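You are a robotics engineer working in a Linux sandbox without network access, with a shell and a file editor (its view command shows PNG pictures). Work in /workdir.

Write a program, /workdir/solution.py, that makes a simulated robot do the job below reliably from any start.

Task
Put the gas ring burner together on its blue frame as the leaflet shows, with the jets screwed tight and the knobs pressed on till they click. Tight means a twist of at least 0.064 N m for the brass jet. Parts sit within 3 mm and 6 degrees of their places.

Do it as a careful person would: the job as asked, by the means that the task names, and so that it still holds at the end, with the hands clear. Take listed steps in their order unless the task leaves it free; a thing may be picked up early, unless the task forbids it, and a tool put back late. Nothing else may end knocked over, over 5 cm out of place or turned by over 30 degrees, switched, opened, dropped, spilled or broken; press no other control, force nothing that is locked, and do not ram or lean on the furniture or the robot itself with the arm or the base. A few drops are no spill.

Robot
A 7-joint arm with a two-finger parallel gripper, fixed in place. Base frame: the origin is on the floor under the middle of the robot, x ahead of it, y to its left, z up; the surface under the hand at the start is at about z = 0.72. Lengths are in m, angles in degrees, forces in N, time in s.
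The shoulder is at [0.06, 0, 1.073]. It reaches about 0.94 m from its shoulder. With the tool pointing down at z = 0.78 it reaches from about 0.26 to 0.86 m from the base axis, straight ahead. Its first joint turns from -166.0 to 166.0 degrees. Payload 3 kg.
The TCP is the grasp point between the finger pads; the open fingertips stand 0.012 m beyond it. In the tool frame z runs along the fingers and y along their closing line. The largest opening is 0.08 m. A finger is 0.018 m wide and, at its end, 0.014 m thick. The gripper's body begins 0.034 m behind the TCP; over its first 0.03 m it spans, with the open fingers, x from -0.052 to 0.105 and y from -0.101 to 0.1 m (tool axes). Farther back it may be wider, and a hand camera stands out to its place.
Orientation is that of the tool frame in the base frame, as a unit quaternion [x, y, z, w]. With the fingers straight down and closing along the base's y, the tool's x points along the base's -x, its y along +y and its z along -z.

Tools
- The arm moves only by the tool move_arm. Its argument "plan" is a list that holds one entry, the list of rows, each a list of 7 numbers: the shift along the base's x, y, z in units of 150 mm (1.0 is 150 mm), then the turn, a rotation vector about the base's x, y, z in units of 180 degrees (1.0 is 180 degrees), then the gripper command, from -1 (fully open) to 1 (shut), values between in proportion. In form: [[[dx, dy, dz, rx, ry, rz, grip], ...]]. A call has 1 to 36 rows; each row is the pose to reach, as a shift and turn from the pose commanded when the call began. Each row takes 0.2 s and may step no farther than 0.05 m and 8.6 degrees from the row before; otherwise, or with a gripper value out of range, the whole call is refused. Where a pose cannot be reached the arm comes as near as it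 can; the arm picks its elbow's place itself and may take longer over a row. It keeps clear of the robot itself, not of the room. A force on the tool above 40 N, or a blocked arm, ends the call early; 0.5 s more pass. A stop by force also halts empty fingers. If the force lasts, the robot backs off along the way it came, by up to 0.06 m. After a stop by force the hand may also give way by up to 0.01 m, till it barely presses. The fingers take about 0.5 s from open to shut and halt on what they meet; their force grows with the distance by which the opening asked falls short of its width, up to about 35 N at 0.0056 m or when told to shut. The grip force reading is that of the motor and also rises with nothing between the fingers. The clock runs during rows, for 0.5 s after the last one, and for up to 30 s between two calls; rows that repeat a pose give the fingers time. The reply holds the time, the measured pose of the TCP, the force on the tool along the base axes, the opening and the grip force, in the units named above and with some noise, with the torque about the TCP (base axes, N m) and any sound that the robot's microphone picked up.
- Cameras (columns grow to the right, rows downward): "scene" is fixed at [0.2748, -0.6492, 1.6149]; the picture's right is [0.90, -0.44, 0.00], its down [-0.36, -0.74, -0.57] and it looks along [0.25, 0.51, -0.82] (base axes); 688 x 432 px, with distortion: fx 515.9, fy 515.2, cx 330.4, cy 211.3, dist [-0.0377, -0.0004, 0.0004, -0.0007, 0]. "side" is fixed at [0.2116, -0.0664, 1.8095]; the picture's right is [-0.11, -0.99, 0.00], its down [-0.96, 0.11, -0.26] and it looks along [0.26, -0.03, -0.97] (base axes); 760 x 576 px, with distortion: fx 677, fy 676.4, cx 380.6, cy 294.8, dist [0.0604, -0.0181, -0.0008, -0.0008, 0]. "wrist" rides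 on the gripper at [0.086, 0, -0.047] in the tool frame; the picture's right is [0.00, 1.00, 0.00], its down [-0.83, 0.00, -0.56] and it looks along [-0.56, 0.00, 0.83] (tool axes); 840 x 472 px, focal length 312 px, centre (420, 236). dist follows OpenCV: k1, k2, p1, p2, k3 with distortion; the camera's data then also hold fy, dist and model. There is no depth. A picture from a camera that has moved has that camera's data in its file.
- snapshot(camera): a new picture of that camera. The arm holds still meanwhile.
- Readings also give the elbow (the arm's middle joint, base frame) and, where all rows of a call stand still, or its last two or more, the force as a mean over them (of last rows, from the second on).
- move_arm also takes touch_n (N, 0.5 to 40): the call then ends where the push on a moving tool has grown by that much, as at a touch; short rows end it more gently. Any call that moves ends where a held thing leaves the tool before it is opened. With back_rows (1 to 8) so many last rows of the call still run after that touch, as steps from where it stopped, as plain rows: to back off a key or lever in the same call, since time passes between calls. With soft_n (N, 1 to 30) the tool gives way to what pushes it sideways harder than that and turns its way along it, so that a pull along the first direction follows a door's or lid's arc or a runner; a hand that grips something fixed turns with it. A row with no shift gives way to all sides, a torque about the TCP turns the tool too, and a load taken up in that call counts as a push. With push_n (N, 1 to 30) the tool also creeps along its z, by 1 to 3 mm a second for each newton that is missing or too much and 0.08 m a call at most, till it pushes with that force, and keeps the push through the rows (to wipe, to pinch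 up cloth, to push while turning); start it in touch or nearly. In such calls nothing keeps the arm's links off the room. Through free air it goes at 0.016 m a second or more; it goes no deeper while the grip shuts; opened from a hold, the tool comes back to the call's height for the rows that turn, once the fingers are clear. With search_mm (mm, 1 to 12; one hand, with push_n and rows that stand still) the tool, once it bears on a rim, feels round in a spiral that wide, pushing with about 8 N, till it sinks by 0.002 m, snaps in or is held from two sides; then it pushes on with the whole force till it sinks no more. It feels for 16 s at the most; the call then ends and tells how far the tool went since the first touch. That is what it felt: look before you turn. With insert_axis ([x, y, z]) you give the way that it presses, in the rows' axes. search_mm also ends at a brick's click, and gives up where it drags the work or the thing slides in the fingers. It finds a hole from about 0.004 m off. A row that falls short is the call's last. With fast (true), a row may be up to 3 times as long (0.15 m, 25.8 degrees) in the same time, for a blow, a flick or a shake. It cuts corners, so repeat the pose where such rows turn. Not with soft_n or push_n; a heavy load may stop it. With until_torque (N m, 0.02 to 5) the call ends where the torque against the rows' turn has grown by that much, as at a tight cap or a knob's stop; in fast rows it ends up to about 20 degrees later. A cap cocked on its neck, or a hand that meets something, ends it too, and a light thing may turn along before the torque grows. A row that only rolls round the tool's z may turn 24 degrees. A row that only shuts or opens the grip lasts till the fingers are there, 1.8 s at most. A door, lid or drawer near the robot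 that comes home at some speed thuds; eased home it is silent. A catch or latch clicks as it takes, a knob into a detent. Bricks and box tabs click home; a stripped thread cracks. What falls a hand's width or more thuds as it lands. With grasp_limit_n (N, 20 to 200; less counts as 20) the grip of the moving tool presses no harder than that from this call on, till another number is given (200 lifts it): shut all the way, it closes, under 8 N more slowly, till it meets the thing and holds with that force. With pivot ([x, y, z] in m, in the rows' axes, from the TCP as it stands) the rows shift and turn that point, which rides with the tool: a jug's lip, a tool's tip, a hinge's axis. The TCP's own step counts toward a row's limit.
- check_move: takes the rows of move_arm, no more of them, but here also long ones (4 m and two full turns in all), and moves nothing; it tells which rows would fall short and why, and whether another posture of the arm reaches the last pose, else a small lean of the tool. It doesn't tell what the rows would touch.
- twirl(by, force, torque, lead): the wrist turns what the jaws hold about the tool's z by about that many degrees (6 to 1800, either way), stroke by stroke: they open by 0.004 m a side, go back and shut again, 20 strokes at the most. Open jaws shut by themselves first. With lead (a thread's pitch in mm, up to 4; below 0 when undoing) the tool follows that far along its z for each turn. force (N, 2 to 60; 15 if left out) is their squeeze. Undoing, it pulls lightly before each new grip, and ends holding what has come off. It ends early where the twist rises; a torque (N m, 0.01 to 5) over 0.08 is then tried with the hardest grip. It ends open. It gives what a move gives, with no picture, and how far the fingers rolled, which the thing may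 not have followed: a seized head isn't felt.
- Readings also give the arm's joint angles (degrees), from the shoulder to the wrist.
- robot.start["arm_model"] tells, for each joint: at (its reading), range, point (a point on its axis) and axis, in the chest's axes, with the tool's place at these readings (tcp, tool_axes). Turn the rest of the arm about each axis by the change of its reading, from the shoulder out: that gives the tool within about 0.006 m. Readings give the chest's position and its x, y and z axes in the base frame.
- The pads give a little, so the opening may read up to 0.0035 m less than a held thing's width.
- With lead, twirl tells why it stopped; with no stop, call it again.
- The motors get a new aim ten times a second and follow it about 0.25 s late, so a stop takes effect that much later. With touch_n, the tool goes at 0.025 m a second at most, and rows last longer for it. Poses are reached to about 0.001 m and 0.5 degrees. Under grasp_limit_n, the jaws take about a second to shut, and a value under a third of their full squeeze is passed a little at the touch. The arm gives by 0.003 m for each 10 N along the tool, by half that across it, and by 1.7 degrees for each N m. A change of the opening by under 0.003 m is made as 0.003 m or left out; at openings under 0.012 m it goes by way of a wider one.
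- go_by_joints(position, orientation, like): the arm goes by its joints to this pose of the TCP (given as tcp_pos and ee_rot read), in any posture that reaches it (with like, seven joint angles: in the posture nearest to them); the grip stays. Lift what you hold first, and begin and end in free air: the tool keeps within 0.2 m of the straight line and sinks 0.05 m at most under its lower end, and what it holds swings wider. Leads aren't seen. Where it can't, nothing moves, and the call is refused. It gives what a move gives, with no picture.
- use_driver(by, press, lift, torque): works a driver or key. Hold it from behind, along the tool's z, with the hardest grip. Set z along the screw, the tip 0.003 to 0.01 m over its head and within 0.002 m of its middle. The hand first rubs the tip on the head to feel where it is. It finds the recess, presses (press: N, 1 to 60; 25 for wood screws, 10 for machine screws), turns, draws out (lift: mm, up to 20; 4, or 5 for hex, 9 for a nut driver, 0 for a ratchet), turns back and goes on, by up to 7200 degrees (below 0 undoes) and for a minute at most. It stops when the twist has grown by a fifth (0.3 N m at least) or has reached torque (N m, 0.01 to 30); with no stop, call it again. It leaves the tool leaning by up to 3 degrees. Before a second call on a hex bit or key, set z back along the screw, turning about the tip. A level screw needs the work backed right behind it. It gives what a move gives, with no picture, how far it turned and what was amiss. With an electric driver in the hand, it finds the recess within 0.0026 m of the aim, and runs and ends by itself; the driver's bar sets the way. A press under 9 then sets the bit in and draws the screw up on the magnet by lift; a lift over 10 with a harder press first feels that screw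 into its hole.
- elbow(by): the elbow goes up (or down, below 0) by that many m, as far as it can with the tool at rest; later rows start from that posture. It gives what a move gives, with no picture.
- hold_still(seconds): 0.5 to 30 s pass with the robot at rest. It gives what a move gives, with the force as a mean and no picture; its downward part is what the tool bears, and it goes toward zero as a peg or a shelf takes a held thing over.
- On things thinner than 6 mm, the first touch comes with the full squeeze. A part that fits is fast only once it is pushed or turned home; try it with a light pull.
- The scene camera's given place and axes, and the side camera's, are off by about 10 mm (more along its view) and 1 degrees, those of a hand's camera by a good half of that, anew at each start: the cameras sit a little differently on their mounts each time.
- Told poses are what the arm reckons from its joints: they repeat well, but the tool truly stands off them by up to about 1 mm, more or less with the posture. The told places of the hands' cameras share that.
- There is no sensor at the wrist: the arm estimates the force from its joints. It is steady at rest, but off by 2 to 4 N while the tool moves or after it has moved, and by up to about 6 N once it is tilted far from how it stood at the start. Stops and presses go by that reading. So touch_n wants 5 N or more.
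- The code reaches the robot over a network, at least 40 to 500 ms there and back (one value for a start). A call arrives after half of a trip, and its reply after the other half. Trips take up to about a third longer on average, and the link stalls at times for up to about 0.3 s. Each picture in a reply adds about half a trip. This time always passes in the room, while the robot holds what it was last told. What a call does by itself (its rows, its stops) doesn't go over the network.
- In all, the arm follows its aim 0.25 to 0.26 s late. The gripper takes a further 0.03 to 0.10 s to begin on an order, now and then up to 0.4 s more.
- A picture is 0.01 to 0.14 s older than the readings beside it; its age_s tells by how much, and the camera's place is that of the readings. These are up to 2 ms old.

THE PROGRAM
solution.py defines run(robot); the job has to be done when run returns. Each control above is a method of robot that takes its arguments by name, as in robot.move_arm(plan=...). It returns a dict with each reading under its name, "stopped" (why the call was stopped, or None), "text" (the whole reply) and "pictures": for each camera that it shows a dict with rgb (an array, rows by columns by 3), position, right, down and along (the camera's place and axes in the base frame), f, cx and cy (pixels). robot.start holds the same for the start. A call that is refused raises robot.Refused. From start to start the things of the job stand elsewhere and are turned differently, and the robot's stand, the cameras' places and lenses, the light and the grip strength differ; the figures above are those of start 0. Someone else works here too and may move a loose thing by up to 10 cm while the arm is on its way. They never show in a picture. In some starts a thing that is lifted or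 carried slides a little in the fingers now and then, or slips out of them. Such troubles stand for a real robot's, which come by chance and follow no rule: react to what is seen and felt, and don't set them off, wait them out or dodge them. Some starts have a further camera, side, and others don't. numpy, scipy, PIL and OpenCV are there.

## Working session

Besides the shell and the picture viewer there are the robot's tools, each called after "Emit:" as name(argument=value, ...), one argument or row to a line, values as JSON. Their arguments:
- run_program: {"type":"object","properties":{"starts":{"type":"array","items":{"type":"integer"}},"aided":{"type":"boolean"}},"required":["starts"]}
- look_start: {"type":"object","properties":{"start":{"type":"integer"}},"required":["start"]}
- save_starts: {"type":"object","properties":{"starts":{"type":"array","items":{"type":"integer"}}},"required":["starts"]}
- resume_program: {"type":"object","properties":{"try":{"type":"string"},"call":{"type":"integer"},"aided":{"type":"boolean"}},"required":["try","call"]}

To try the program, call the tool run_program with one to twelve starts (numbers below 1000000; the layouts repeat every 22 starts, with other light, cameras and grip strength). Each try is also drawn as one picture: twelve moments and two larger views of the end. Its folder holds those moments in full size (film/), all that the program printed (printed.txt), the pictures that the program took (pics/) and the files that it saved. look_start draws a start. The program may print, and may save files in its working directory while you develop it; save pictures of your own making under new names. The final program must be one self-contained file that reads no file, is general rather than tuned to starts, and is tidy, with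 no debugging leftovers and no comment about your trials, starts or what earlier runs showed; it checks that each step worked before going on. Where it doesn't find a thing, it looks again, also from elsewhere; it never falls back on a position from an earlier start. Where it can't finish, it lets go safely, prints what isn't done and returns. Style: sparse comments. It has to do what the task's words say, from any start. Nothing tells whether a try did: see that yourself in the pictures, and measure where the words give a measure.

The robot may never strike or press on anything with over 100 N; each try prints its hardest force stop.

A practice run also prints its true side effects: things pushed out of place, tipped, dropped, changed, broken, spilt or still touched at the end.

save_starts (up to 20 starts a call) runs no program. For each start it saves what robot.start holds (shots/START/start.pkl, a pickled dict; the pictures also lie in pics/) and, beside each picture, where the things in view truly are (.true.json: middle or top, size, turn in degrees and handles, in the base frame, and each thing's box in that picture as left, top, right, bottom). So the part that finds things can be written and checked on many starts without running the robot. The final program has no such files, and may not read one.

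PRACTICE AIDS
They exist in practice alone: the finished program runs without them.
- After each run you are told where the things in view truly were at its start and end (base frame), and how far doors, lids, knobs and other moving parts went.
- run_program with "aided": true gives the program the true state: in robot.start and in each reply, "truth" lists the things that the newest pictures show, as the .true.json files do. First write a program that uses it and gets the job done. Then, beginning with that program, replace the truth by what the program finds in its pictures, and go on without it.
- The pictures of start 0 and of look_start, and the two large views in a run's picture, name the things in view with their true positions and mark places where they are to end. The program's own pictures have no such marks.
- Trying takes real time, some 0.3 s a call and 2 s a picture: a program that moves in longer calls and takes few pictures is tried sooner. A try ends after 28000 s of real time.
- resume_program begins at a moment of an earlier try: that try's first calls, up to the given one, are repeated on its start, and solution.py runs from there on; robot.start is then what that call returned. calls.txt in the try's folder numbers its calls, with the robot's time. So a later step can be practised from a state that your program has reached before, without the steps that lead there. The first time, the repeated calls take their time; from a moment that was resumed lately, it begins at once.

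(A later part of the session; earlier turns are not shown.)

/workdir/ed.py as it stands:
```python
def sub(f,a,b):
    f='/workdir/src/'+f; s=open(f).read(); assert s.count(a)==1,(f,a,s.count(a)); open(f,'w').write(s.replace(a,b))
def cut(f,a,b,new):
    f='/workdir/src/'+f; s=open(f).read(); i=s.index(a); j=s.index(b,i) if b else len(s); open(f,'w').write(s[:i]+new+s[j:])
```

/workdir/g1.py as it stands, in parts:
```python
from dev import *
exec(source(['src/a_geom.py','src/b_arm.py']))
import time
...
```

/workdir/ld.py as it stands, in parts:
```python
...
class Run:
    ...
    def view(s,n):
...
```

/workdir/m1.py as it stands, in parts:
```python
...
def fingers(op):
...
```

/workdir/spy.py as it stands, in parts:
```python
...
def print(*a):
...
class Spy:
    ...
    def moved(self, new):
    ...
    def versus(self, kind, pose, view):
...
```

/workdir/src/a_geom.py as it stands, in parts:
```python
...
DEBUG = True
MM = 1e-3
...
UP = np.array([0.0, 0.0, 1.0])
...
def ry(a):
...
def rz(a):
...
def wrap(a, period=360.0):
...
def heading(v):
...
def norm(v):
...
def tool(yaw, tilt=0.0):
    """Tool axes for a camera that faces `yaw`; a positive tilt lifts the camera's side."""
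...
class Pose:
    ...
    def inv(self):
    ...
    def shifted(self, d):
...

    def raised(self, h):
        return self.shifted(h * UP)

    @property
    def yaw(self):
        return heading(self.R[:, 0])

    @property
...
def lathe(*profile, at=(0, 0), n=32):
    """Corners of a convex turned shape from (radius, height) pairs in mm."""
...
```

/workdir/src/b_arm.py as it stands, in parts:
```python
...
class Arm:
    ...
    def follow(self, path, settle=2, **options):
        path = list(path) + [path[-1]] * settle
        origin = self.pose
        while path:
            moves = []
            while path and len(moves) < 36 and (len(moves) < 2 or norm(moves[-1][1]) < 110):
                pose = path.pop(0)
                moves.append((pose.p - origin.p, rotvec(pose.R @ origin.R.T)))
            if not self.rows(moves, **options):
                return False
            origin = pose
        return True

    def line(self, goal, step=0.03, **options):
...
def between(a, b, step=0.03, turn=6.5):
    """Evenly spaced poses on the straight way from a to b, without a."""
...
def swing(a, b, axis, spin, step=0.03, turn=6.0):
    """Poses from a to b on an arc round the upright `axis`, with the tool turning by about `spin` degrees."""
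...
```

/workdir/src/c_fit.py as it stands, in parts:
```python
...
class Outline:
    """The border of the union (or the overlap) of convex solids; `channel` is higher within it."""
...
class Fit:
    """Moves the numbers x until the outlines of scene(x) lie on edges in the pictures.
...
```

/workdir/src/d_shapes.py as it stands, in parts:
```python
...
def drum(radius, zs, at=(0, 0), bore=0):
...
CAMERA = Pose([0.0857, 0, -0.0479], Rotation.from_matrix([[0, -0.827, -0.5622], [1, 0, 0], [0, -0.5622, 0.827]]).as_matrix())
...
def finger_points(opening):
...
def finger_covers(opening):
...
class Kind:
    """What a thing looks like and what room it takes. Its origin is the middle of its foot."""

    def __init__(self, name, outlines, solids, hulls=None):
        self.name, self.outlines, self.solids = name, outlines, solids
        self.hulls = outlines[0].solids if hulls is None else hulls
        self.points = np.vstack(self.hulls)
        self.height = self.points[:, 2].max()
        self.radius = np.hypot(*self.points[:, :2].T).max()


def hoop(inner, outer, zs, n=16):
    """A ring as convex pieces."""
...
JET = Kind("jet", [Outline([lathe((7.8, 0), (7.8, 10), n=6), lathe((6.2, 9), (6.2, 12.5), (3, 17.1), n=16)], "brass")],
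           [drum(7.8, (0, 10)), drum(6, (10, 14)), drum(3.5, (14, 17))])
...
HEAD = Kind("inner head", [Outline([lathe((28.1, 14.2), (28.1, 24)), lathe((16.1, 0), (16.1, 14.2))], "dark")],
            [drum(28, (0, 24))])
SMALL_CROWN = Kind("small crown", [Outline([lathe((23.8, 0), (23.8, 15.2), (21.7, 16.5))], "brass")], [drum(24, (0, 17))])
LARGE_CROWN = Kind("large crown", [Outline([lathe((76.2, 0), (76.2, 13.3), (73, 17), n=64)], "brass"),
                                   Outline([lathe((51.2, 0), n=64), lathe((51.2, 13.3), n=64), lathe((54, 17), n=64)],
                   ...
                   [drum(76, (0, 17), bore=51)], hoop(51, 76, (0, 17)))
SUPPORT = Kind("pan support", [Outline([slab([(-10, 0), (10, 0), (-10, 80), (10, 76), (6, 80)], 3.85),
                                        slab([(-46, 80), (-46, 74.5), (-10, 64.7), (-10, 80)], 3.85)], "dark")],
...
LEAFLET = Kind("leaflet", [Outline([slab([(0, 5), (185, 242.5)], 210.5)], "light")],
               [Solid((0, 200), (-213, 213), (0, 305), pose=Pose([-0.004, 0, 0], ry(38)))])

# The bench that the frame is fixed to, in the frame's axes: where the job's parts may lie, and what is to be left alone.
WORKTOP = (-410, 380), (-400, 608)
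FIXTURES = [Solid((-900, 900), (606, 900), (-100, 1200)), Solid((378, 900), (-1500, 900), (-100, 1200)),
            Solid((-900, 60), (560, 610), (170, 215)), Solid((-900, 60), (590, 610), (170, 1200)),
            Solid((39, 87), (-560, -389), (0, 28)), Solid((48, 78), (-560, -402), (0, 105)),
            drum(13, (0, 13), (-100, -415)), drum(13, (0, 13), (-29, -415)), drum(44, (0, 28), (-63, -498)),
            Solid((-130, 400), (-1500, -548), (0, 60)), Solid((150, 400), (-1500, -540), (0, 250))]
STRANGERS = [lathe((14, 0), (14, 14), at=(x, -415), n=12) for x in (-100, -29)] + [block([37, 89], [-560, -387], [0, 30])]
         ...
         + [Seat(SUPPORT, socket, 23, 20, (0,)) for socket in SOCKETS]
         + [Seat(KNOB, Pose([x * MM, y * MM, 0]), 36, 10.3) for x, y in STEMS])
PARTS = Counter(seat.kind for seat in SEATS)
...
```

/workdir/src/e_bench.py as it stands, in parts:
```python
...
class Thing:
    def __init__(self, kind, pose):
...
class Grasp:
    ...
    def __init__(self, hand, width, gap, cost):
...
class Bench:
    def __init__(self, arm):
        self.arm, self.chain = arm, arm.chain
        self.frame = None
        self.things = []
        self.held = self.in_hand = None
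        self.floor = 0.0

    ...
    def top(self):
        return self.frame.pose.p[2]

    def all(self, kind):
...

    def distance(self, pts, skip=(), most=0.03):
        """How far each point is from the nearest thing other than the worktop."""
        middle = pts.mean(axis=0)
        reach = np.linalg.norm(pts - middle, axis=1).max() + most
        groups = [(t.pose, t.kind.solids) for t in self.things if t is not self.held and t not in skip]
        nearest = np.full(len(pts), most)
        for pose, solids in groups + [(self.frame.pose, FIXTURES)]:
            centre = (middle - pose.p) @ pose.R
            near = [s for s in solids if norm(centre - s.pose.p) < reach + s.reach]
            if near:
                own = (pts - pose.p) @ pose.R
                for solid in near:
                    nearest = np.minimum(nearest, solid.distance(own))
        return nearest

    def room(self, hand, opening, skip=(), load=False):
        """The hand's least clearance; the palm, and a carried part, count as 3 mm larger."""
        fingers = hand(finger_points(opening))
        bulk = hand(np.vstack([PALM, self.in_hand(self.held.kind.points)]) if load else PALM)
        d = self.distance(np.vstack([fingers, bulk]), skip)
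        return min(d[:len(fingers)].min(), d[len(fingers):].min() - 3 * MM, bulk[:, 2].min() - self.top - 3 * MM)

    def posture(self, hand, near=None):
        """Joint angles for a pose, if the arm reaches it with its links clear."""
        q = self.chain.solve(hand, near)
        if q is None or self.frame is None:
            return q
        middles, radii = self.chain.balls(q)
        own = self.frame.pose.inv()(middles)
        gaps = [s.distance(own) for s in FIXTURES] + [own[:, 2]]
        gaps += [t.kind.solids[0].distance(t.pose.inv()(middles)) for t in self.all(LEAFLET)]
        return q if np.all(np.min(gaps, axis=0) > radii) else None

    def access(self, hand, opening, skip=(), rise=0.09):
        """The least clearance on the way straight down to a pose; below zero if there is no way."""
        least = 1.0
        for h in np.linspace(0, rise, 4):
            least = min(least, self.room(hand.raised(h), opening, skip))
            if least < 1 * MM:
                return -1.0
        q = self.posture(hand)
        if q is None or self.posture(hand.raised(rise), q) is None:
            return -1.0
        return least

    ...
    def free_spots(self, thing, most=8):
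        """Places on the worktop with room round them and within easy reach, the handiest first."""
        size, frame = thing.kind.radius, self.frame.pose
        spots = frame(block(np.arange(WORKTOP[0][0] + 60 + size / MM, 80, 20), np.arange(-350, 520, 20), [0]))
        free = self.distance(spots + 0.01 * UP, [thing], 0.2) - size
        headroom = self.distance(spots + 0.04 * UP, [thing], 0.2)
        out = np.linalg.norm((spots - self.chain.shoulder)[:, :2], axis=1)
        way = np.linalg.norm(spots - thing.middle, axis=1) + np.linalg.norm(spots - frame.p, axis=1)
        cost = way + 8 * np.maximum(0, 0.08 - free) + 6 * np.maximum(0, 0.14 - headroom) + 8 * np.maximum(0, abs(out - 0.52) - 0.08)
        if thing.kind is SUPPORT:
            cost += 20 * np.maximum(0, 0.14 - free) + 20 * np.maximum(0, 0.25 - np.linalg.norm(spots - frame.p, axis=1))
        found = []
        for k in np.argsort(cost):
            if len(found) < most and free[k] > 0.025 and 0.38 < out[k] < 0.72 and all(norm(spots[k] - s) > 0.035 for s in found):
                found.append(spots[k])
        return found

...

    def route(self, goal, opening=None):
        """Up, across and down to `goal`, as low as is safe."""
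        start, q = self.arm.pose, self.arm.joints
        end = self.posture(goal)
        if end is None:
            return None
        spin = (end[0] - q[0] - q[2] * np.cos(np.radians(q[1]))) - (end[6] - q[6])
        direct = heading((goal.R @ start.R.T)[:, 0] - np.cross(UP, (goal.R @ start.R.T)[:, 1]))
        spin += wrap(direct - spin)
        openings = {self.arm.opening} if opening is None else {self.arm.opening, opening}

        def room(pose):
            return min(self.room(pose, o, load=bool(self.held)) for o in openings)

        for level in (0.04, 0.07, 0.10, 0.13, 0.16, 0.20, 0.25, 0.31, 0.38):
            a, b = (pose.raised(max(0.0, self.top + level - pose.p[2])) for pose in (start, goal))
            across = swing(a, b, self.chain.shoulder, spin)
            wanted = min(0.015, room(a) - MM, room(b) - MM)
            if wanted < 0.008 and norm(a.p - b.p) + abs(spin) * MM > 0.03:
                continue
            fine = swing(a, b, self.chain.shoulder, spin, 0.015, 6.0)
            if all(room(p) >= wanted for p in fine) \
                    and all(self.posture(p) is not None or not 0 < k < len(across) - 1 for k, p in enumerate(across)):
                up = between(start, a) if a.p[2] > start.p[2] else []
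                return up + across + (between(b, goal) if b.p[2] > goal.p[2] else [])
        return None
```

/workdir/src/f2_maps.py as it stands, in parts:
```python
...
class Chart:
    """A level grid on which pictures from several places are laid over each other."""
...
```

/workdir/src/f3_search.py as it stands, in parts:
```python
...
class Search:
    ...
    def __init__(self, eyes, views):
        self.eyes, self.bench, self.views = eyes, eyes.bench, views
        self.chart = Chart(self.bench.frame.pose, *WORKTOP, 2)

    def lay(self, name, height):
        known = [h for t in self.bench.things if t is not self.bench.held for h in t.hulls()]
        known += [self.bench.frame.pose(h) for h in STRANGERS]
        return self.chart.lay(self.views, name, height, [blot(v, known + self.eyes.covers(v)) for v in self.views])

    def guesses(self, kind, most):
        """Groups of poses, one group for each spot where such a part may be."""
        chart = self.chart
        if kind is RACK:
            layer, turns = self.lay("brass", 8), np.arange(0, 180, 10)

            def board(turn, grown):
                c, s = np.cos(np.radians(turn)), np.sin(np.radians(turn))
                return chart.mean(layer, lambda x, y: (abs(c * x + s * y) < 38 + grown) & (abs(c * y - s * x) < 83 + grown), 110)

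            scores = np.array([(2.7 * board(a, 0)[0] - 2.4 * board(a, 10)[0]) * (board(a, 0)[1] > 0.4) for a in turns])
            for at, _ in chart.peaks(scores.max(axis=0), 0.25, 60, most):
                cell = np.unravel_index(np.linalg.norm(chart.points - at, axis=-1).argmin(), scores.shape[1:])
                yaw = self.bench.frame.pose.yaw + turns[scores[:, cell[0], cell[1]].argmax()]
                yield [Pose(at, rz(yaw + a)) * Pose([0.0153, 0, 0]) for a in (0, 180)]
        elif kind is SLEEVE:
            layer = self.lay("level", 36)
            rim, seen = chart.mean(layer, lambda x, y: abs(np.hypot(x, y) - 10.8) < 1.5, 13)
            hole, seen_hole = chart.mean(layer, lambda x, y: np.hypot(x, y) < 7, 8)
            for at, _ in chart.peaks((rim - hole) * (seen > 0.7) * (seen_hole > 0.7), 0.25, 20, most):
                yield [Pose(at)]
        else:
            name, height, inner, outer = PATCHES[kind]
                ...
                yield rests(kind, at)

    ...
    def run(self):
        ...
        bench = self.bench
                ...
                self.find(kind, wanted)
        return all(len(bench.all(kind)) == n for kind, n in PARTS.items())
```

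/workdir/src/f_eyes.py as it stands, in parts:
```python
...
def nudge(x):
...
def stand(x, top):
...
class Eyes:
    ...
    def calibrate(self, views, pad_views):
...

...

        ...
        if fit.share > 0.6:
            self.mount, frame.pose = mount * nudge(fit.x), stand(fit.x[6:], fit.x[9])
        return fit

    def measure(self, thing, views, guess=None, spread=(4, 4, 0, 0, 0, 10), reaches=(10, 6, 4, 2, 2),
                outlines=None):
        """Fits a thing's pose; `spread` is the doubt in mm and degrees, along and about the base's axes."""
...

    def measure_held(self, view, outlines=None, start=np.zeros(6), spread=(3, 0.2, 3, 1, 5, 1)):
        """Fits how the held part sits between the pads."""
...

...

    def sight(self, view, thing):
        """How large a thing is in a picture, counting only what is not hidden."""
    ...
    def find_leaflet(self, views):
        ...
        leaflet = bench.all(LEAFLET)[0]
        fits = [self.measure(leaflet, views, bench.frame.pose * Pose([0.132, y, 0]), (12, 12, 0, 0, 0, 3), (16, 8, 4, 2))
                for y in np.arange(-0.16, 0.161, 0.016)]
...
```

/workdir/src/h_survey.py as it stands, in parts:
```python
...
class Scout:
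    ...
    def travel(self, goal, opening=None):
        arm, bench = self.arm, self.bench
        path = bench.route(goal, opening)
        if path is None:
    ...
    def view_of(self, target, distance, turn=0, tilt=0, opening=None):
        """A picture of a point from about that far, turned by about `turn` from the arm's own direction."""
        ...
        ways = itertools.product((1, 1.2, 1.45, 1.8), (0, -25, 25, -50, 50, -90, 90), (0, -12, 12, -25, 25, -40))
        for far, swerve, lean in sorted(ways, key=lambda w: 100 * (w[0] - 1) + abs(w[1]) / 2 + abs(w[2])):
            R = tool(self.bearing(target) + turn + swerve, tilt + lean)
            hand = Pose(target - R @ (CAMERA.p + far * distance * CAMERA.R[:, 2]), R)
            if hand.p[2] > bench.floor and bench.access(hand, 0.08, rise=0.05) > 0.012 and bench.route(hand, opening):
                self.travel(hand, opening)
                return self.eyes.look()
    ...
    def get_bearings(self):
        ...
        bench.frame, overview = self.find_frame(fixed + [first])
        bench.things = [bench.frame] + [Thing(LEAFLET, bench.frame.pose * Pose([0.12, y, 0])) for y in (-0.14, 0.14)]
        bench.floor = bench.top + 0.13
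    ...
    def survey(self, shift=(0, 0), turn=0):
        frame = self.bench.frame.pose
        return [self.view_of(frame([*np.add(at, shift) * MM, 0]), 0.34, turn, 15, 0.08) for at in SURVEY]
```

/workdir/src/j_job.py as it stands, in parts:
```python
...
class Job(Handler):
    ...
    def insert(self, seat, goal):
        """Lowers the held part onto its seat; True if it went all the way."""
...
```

View /workdir/v/m1.png

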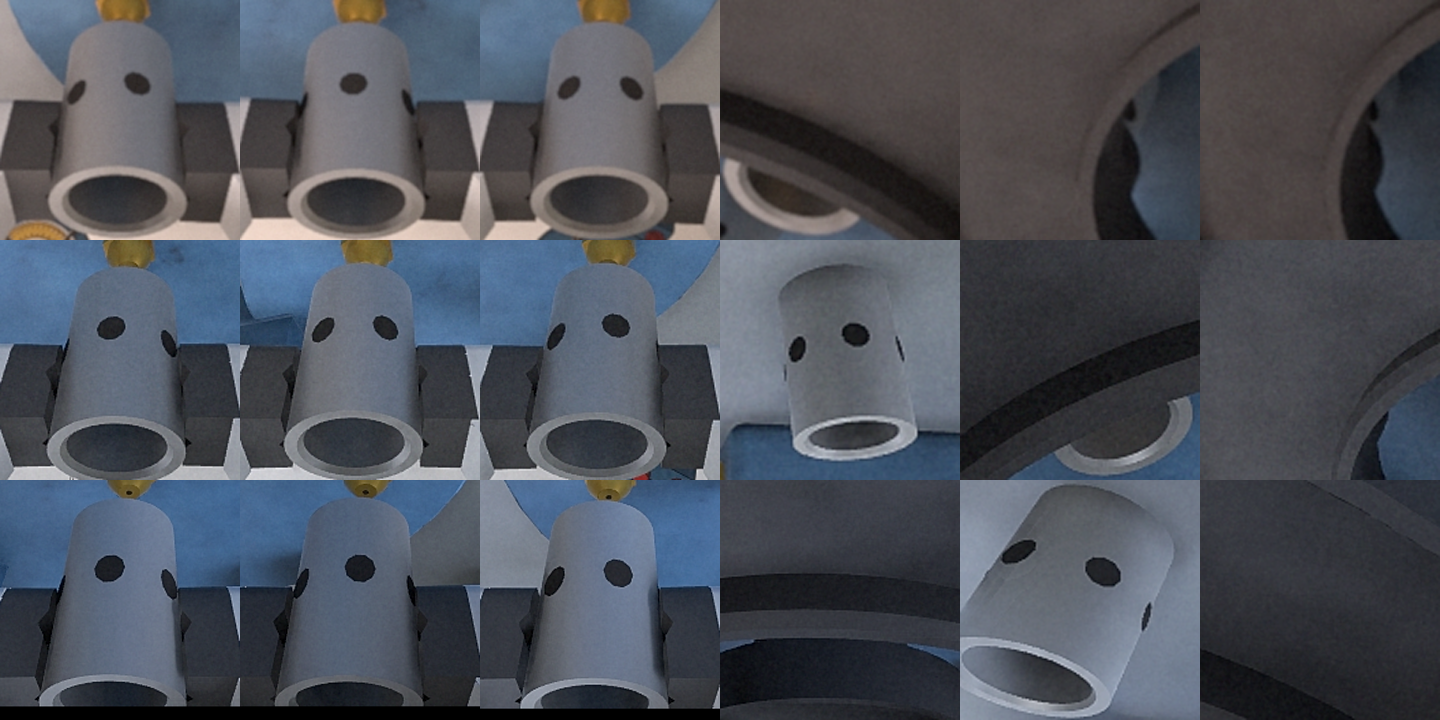

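View /workdir/v/m.png

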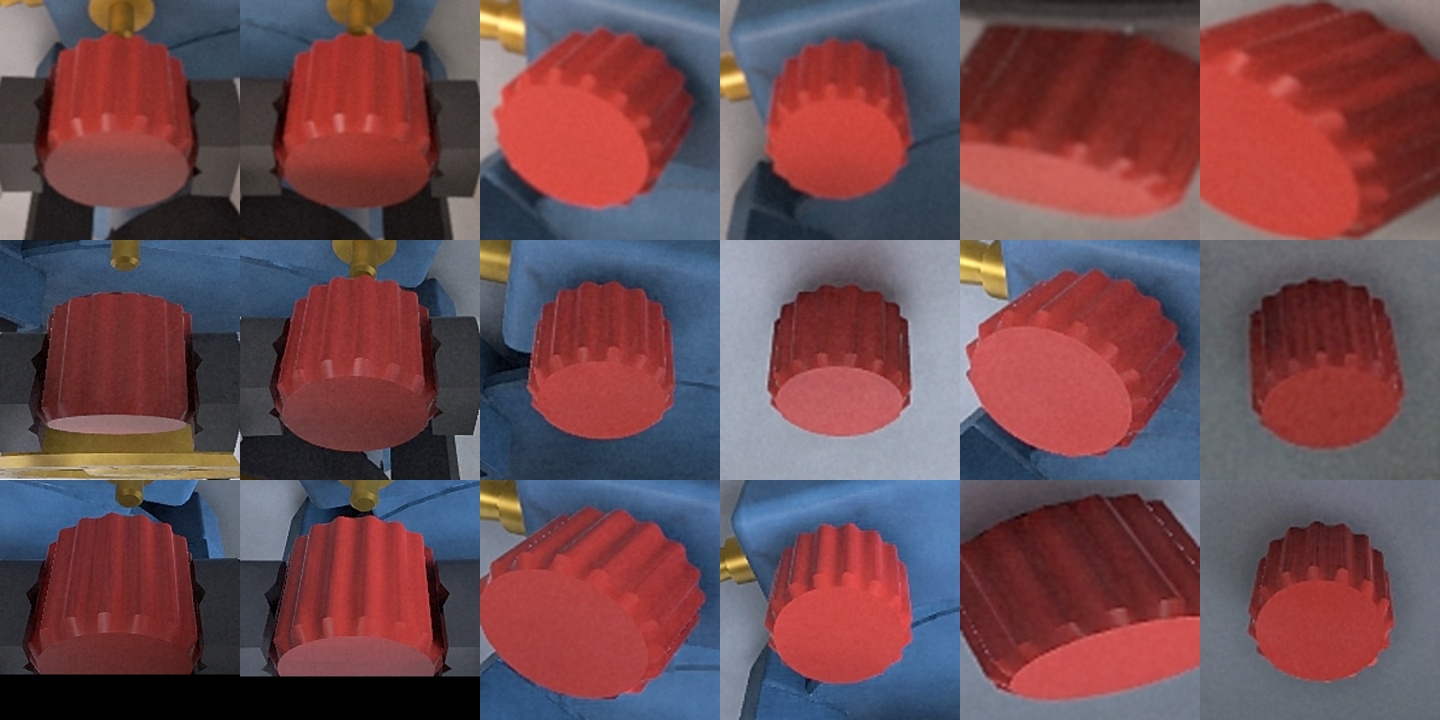

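```bash
cd /workdir; cp -r src src_v1; cat > /tmp/e.py <<'E'
import sys; sys.path.insert(0,'/workdir')
from ed import *
sub('a_geom.py','''    def raised(self, h):
        return self.shifted(h * UP)
''','''    def raised(self, h):
        return self.shifted(h * UP)

    def withdrawn(self, h):
        """Raised, but square to the fingers' closing line."""
        return self.shifted(h * (UP - self.R[2, 1] * self.R[:, 1]))
''')
sub('b_arm.py','norm(moves[-1][1]) < 110','norm(moves[-1][1]) < 150')

sub('d_shapes.py','''    def __init__(self, name, outlines, solids, hulls=None):
        self.name, self.outlines, self.solids = name, outlines, solids
''','''    def __init__(self, name, outlines, solids, hulls=None, mounted=None):
        self.name, self.outlines, self.solids, self.mounted = name, outlines, solids, mounted or outlines
''')
sub('d_shapes.py','''            [drum(28, (0, 24))])''','''            [drum(28, (0, 24))], mounted=[Outline([lathe((28.1, 14.2), (28.1, 24))], "any")])''')
sub('d_shapes.py','''SMALL_CROWN = Kind("small crown", [Outline([lathe((23.8, 0), (23.8, 15.2), (21.7, 16.5))], "brass")], [drum(24, (0, 17))])''',
'''SMALL_CROWN = Kind("small crown", [Outline([lathe((23.8, 0), (23.8, 15.2), (21.7, 16.5))], "brass")], [drum(24, (0, 17))],
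                   mounted=[Outline([lathe((23.8, 6), (23.8, 15.2), (21.7, 16.5))], "brass")])''')
cut('d_shapes.py','LARGE_CROWN = Kind','SUPPORT = Kind','''

def crown_outlines(low):
    return [Outline([lathe((76.2, low), (76.2, 13.3), (73, 17), n=64)], "brass"),
            Outline([lathe((51.2, low), n=64), lathe((51.2, 13.3), n=64), lathe((54, 17), n=64)], "no brass", overlap=True)]


LARGE_CROWN = Kind("large crown", crown_outlines(0), [drum(76, (0, 17), bore=51)], hoop(51, 76, (0, 17)), crown_outlines(6))
''')
sub('d_shapes.py','Pose([x * MM, y * MM, 0]), 36, 10.3)','Pose([x * MM, y * MM, 0]), 34, 12.3)')
sub('d_shapes.py',"# The bench that the frame is fixed to, in the frame's axes: where the job's parts may lie, and what is to be left alone.","# The bench, in the axes of the frame as it is found: where the job's parts may lie, and what is to be left alone.")

sub('e_bench.py','''        self.frame = None
        self.things = []''','''        self.frame = self.origin = None
        self.things = []''')
sub('e_bench.py','''        return self.frame.pose.p[2]
''','''        return self.origin.p[2]
''')
sub('e_bench.py','''    def distance(self, pts, skip=(), most=0.03):''','''    def mounted(self):
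        return [t for t in self.things if t.seat]

    def missing(self):
        return [kind for kind, n in PARTS.items() if len(self.all(kind)) < n]

    def move_frame(self, pose):
        change = pose * self.frame.pose.inv()
        for thing in self.mounted() + [self.frame]:
            thing.pose = change * thing.pose

    def distance(self, pts, skip=(), most=0.03):''')
sub('e_bench.py','[(self.frame.pose, FIXTURES)]','[(self.origin, FIXTURES)]')
sub('e_bench.py','''        fingers = hand(finger_points(opening))
''','''        fingers = hand(finger_points(opening))
        if fingers[:, 2].min() < self.top + 0.8 * MM:
            return -1.0
''')
sub('e_bench.py','''        if q is None or self.frame is None:''','''        if q is None or self.origin is None:''')
sub('e_bench.py','own = self.frame.pose.inv()(middles)','own = self.origin.inv()(middles)')
sub('e_bench.py','self.room(hand.raised(h), opening, skip))','self.room(hand.withdrawn(h), opening, skip))')
sub('e_bench.py','size, frame = thing.kind.radius, self.frame.pose','size, frame = thing.kind.radius, self.origin')
cut('e_bench.py','    def route(self',None,'''    def leg(self, start, q, goal, openings):
        """Up, across and down from `start` (with the joint angles q) to `goal`, as low as is safe."""
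        end = self.posture(goal)
        if end is None:
            return None
        spin = (end[0] - q[0] - q[2] * np.cos(np.radians(q[1]))) - (end[6] - q[6])
        direct = heading((goal.R @ start.R.T)[:, 0] - np.cross(UP, (goal.R @ start.R.T)[:, 1]))
        spin += wrap(direct - spin)

        def room(pose):
            return min(self.room(pose, o, load=bool(self.held)) for o in openings)

        for level in (0.04, 0.07, 0.10, 0.13, 0.16, 0.20, 0.25, 0.31, 0.38):
            a, b = (pose.raised(max(0.0, self.top + level - pose.p[2])) for pose in (start, goal))
            across = swing(a, b, self.chain.shoulder, spin)
            wanted = min(0.015, room(a) - MM, room(b) - MM)
            if wanted < 0.008 and norm(a.p - b.p) + abs(spin) * MM > 0.03:
                continue
            fine = swing(a, b, self.chain.shoulder, spin, 0.015, 6.0)
            if all(room(p) >= wanted for p in fine) and all(self.posture(p) is not None for p in across[1:-1]):
                up = between(start, a) if a.p[2] > start.p[2] else []
                return up + across + (between(b, goal) if b.p[2] > goal.p[2] else [])
        return None

    def stopovers(self, start, goal):
        """Poses in easy reach, by way of which the hand may get from one awkward pose to another."""
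        shoulder = self.chain.shoulder
        for height, out, (here, turned) in itertools.product((0.16, 0.25), (0.55, 0.45), itertools.product((start, goal), repeat=2)):
            bearing = heading(here.p - shoulder)
            place = np.r_[(shoulder + out * rz(bearing)[:, 0])[:2], self.top + height]
            yaw = heading(turned.R[:, 1]) - 90 - heading(turned.p - shoulder)
            yield Pose(place, tool(bearing + yaw))
            yield Pose(place, rz(bearing - heading(turned.p - shoulder)) @ turned.R)

    def route(self, goal, opening=None, roundabout=False):
        start, q = self.arm.pose, self.arm.joints
        openings = {self.arm.opening} if opening is None else {self.arm.opening, opening}
        path = self.leg(start, q, goal, openings)
        for stopover in self.stopovers(start, goal) if roundabout and not path else ():
            first = self.leg(start, q, stopover, openings)
            second = first and self.leg(stopover, self.posture(stopover), goal, openings)
            if second:
                return first + second
        return path
''')

sub('f3_search.py','Chart(self.bench.frame.pose, *WORKTOP, 2)','Chart(self.bench.origin, *WORKTOP, 2)')
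sub('f3_search.py','[self.bench.frame.pose(h) for h in STRANGERS]','[self.bench.origin(h) for h in STRANGERS]')
sub('f3_search.py','yaw = self.bench.frame.pose.yaw +','yaw = self.bench.origin.yaw +')
sub('f3_search.py','return all(len(bench.all(kind)) == n for kind, n in PARTS.items())','return not bench.missing()')
sub('f_eyes.py','''            self.mount, frame.pose = mount * nudge(fit.x), stand(fit.x[6:], fit.x[9])
''','''            self.mount = mount * nudge(fit.x)
            frame.pose = self.bench.origin = stand(fit.x[6:], fit.x[9])
''')
sub('f_eyes.py','bench.frame.pose * Pose([0.132, y, 0])','bench.origin * Pose([0.132, y, 0])')
sub('f_eyes.py','''    def measure_held(self''','''    def track_frame(self, views):
        """The frame stands loose, and creeps as it is worked on. True if it was seen."""
        frame = self.bench.frame
        near, far = (self.measure(frame, views, spread=(mm, mm, 0, 0, 0, mm / 3), reaches=reaches)
                     for mm, reaches in ((0.5, (3, 2, 2)), (4, (12, 8, 5, 3, 2, 2))))
        fit = far if far.count > 60 and far.quality > near.quality + 0.05 else near
        if DEBUG: print('  frame', *['%s %.2f/%.2f %d' % (np.round(f.x[[0, 1, 5]] * [1e3, 1e3, 1], 2), f.share, f.error, f.count) for f in (near, far)], 'FAR' if fit is far else '')
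        if fit.sound:
            self.bench.move_frame(fit.pose)
        return fit.sound

    def on_seat(self, thing, views):
        """Whether the pictures show a part where it belongs."""
        jet = thing.kind is JET
        fit = max((self.measure(thing, views, thing.pose * Pose(R=rz(a)), (0.7, 0.7, 1.5, 0, 0, 15 * jet), (6, 4, 3, 2), thing.kind.mounted)
                   for a in ((0, 20, 40) if jet else (0,))), key=lambda f: f.quality)
        if DEBUG: print('  placed', thing.kind.name, np.round(fit.x[:3] / MM, 1), '%.2f %d' % (fit.share, fit.count), self.arm.robot.versus(thing.kind, thing.pose, views[0]))
        return fit.share > 0.5 and fit.count >= 12 and norm(fit.x[:3]) < 2.5 * MM

    def measure_held(self''')
cut('f_eyes.py','    def measure_held(self','    def sight','''    def measure_held(self, view, along, across, turn):
        """Fits how the held part sits between the pads; it may have sunk by about `along` mm."""
        bench = self.bench
        outlines, covers = bench.held.kind.outlines, finger_covers(view.opening)
        plumb = Pose(R=ry(-np.degrees(np.arcsin(view.hand.R[2, 0]))))

        def place(x):
            return plumb * nudge(x) * plumb.inv() * bench.in_hand

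        def scene(x):
            return [(view, self.mount, [o.moved(place(x)) for o in outlines], covers)]

        fit = Fit(scene, np.zeros(6), [across * MM, 0.2 * MM, along * MM, turn / 5, turn, 0.5], (14, 9, 6, 4, 2, 2))
        fit.pose = place(fit.x)
        return fit

''')
sub('h_survey.py','path = bench.route(goal, opening)','path = bench.route(goal, opening, roundabout=True)')
sub('h_survey.py','''        bench.things = [bench.frame] + [Thing(LEAFLET, bench.frame.pose * Pose''','''        bench.origin = bench.frame.pose
        bench.things = [bench.frame] + [Thing(LEAFLET, bench.origin * Pose''')
sub('h_survey.py','''        frame = self.bench.frame.pose
        return [self.view_of(frame([*np.add(at, shift) * MM, 0])''','''        return [self.view_of(self.bench.origin([*np.add(at, shift) * MM, 0])''')
sub('h_survey.py','''        for far, swerve, lean in sorted(ways, key=lambda w: 100 * (w[0] - 1) + abs(w[1]) / 2 + abs(w[2])):
            R = tool(self.bearing(target) + turn + swerve, tilt + lean)
            hand = Pose(target - R @ (CAMERA.p + far * distance * CAMERA.R[:, 2]), R)
            if hand.p[2] > bench.floor and bench.access(hand, 0.08, rise=0.05) > 0.012 and bench.route(hand, opening):
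''','''        ways = sorted(ways, key=lambda w: 100 * (w[0] - 1) + abs(w[1]) / 2 + abs(w[2]))
        for k, (far, swerve, lean) in enumerate(ways[:40] + ways):
            R = tool(self.bearing(target) + turn + swerve, tilt + lean)
            hand = Pose(target - R @ (CAMERA.p + far * distance * CAMERA.R[:, 2]), R)
            if hand.p[2] > bench.floor and bench.access(hand, 0.08, rise=0.05) > 0.012 and bench.route(hand, opening, k >= 40):
''')
E
python /tmp/e.py; python - <<'E'
import numpy as np,sys
sys.path.insert(0,'/workdir')
from ld import *
for t in (0,30,-20):
    R=tool(40,t); plumb=ry(-np.degrees(np.arcsin(R[2,0]))); print(t,np.degrees(np.arcsin(R[2,0])),R@plumb@[0,0,1])
E
```

```text
0 0.0 [ 0.  0. -1.]
30 29.999999999999996 [-0.  0. -1.]
-20 -20.0 [-0.  0. -1.]
```

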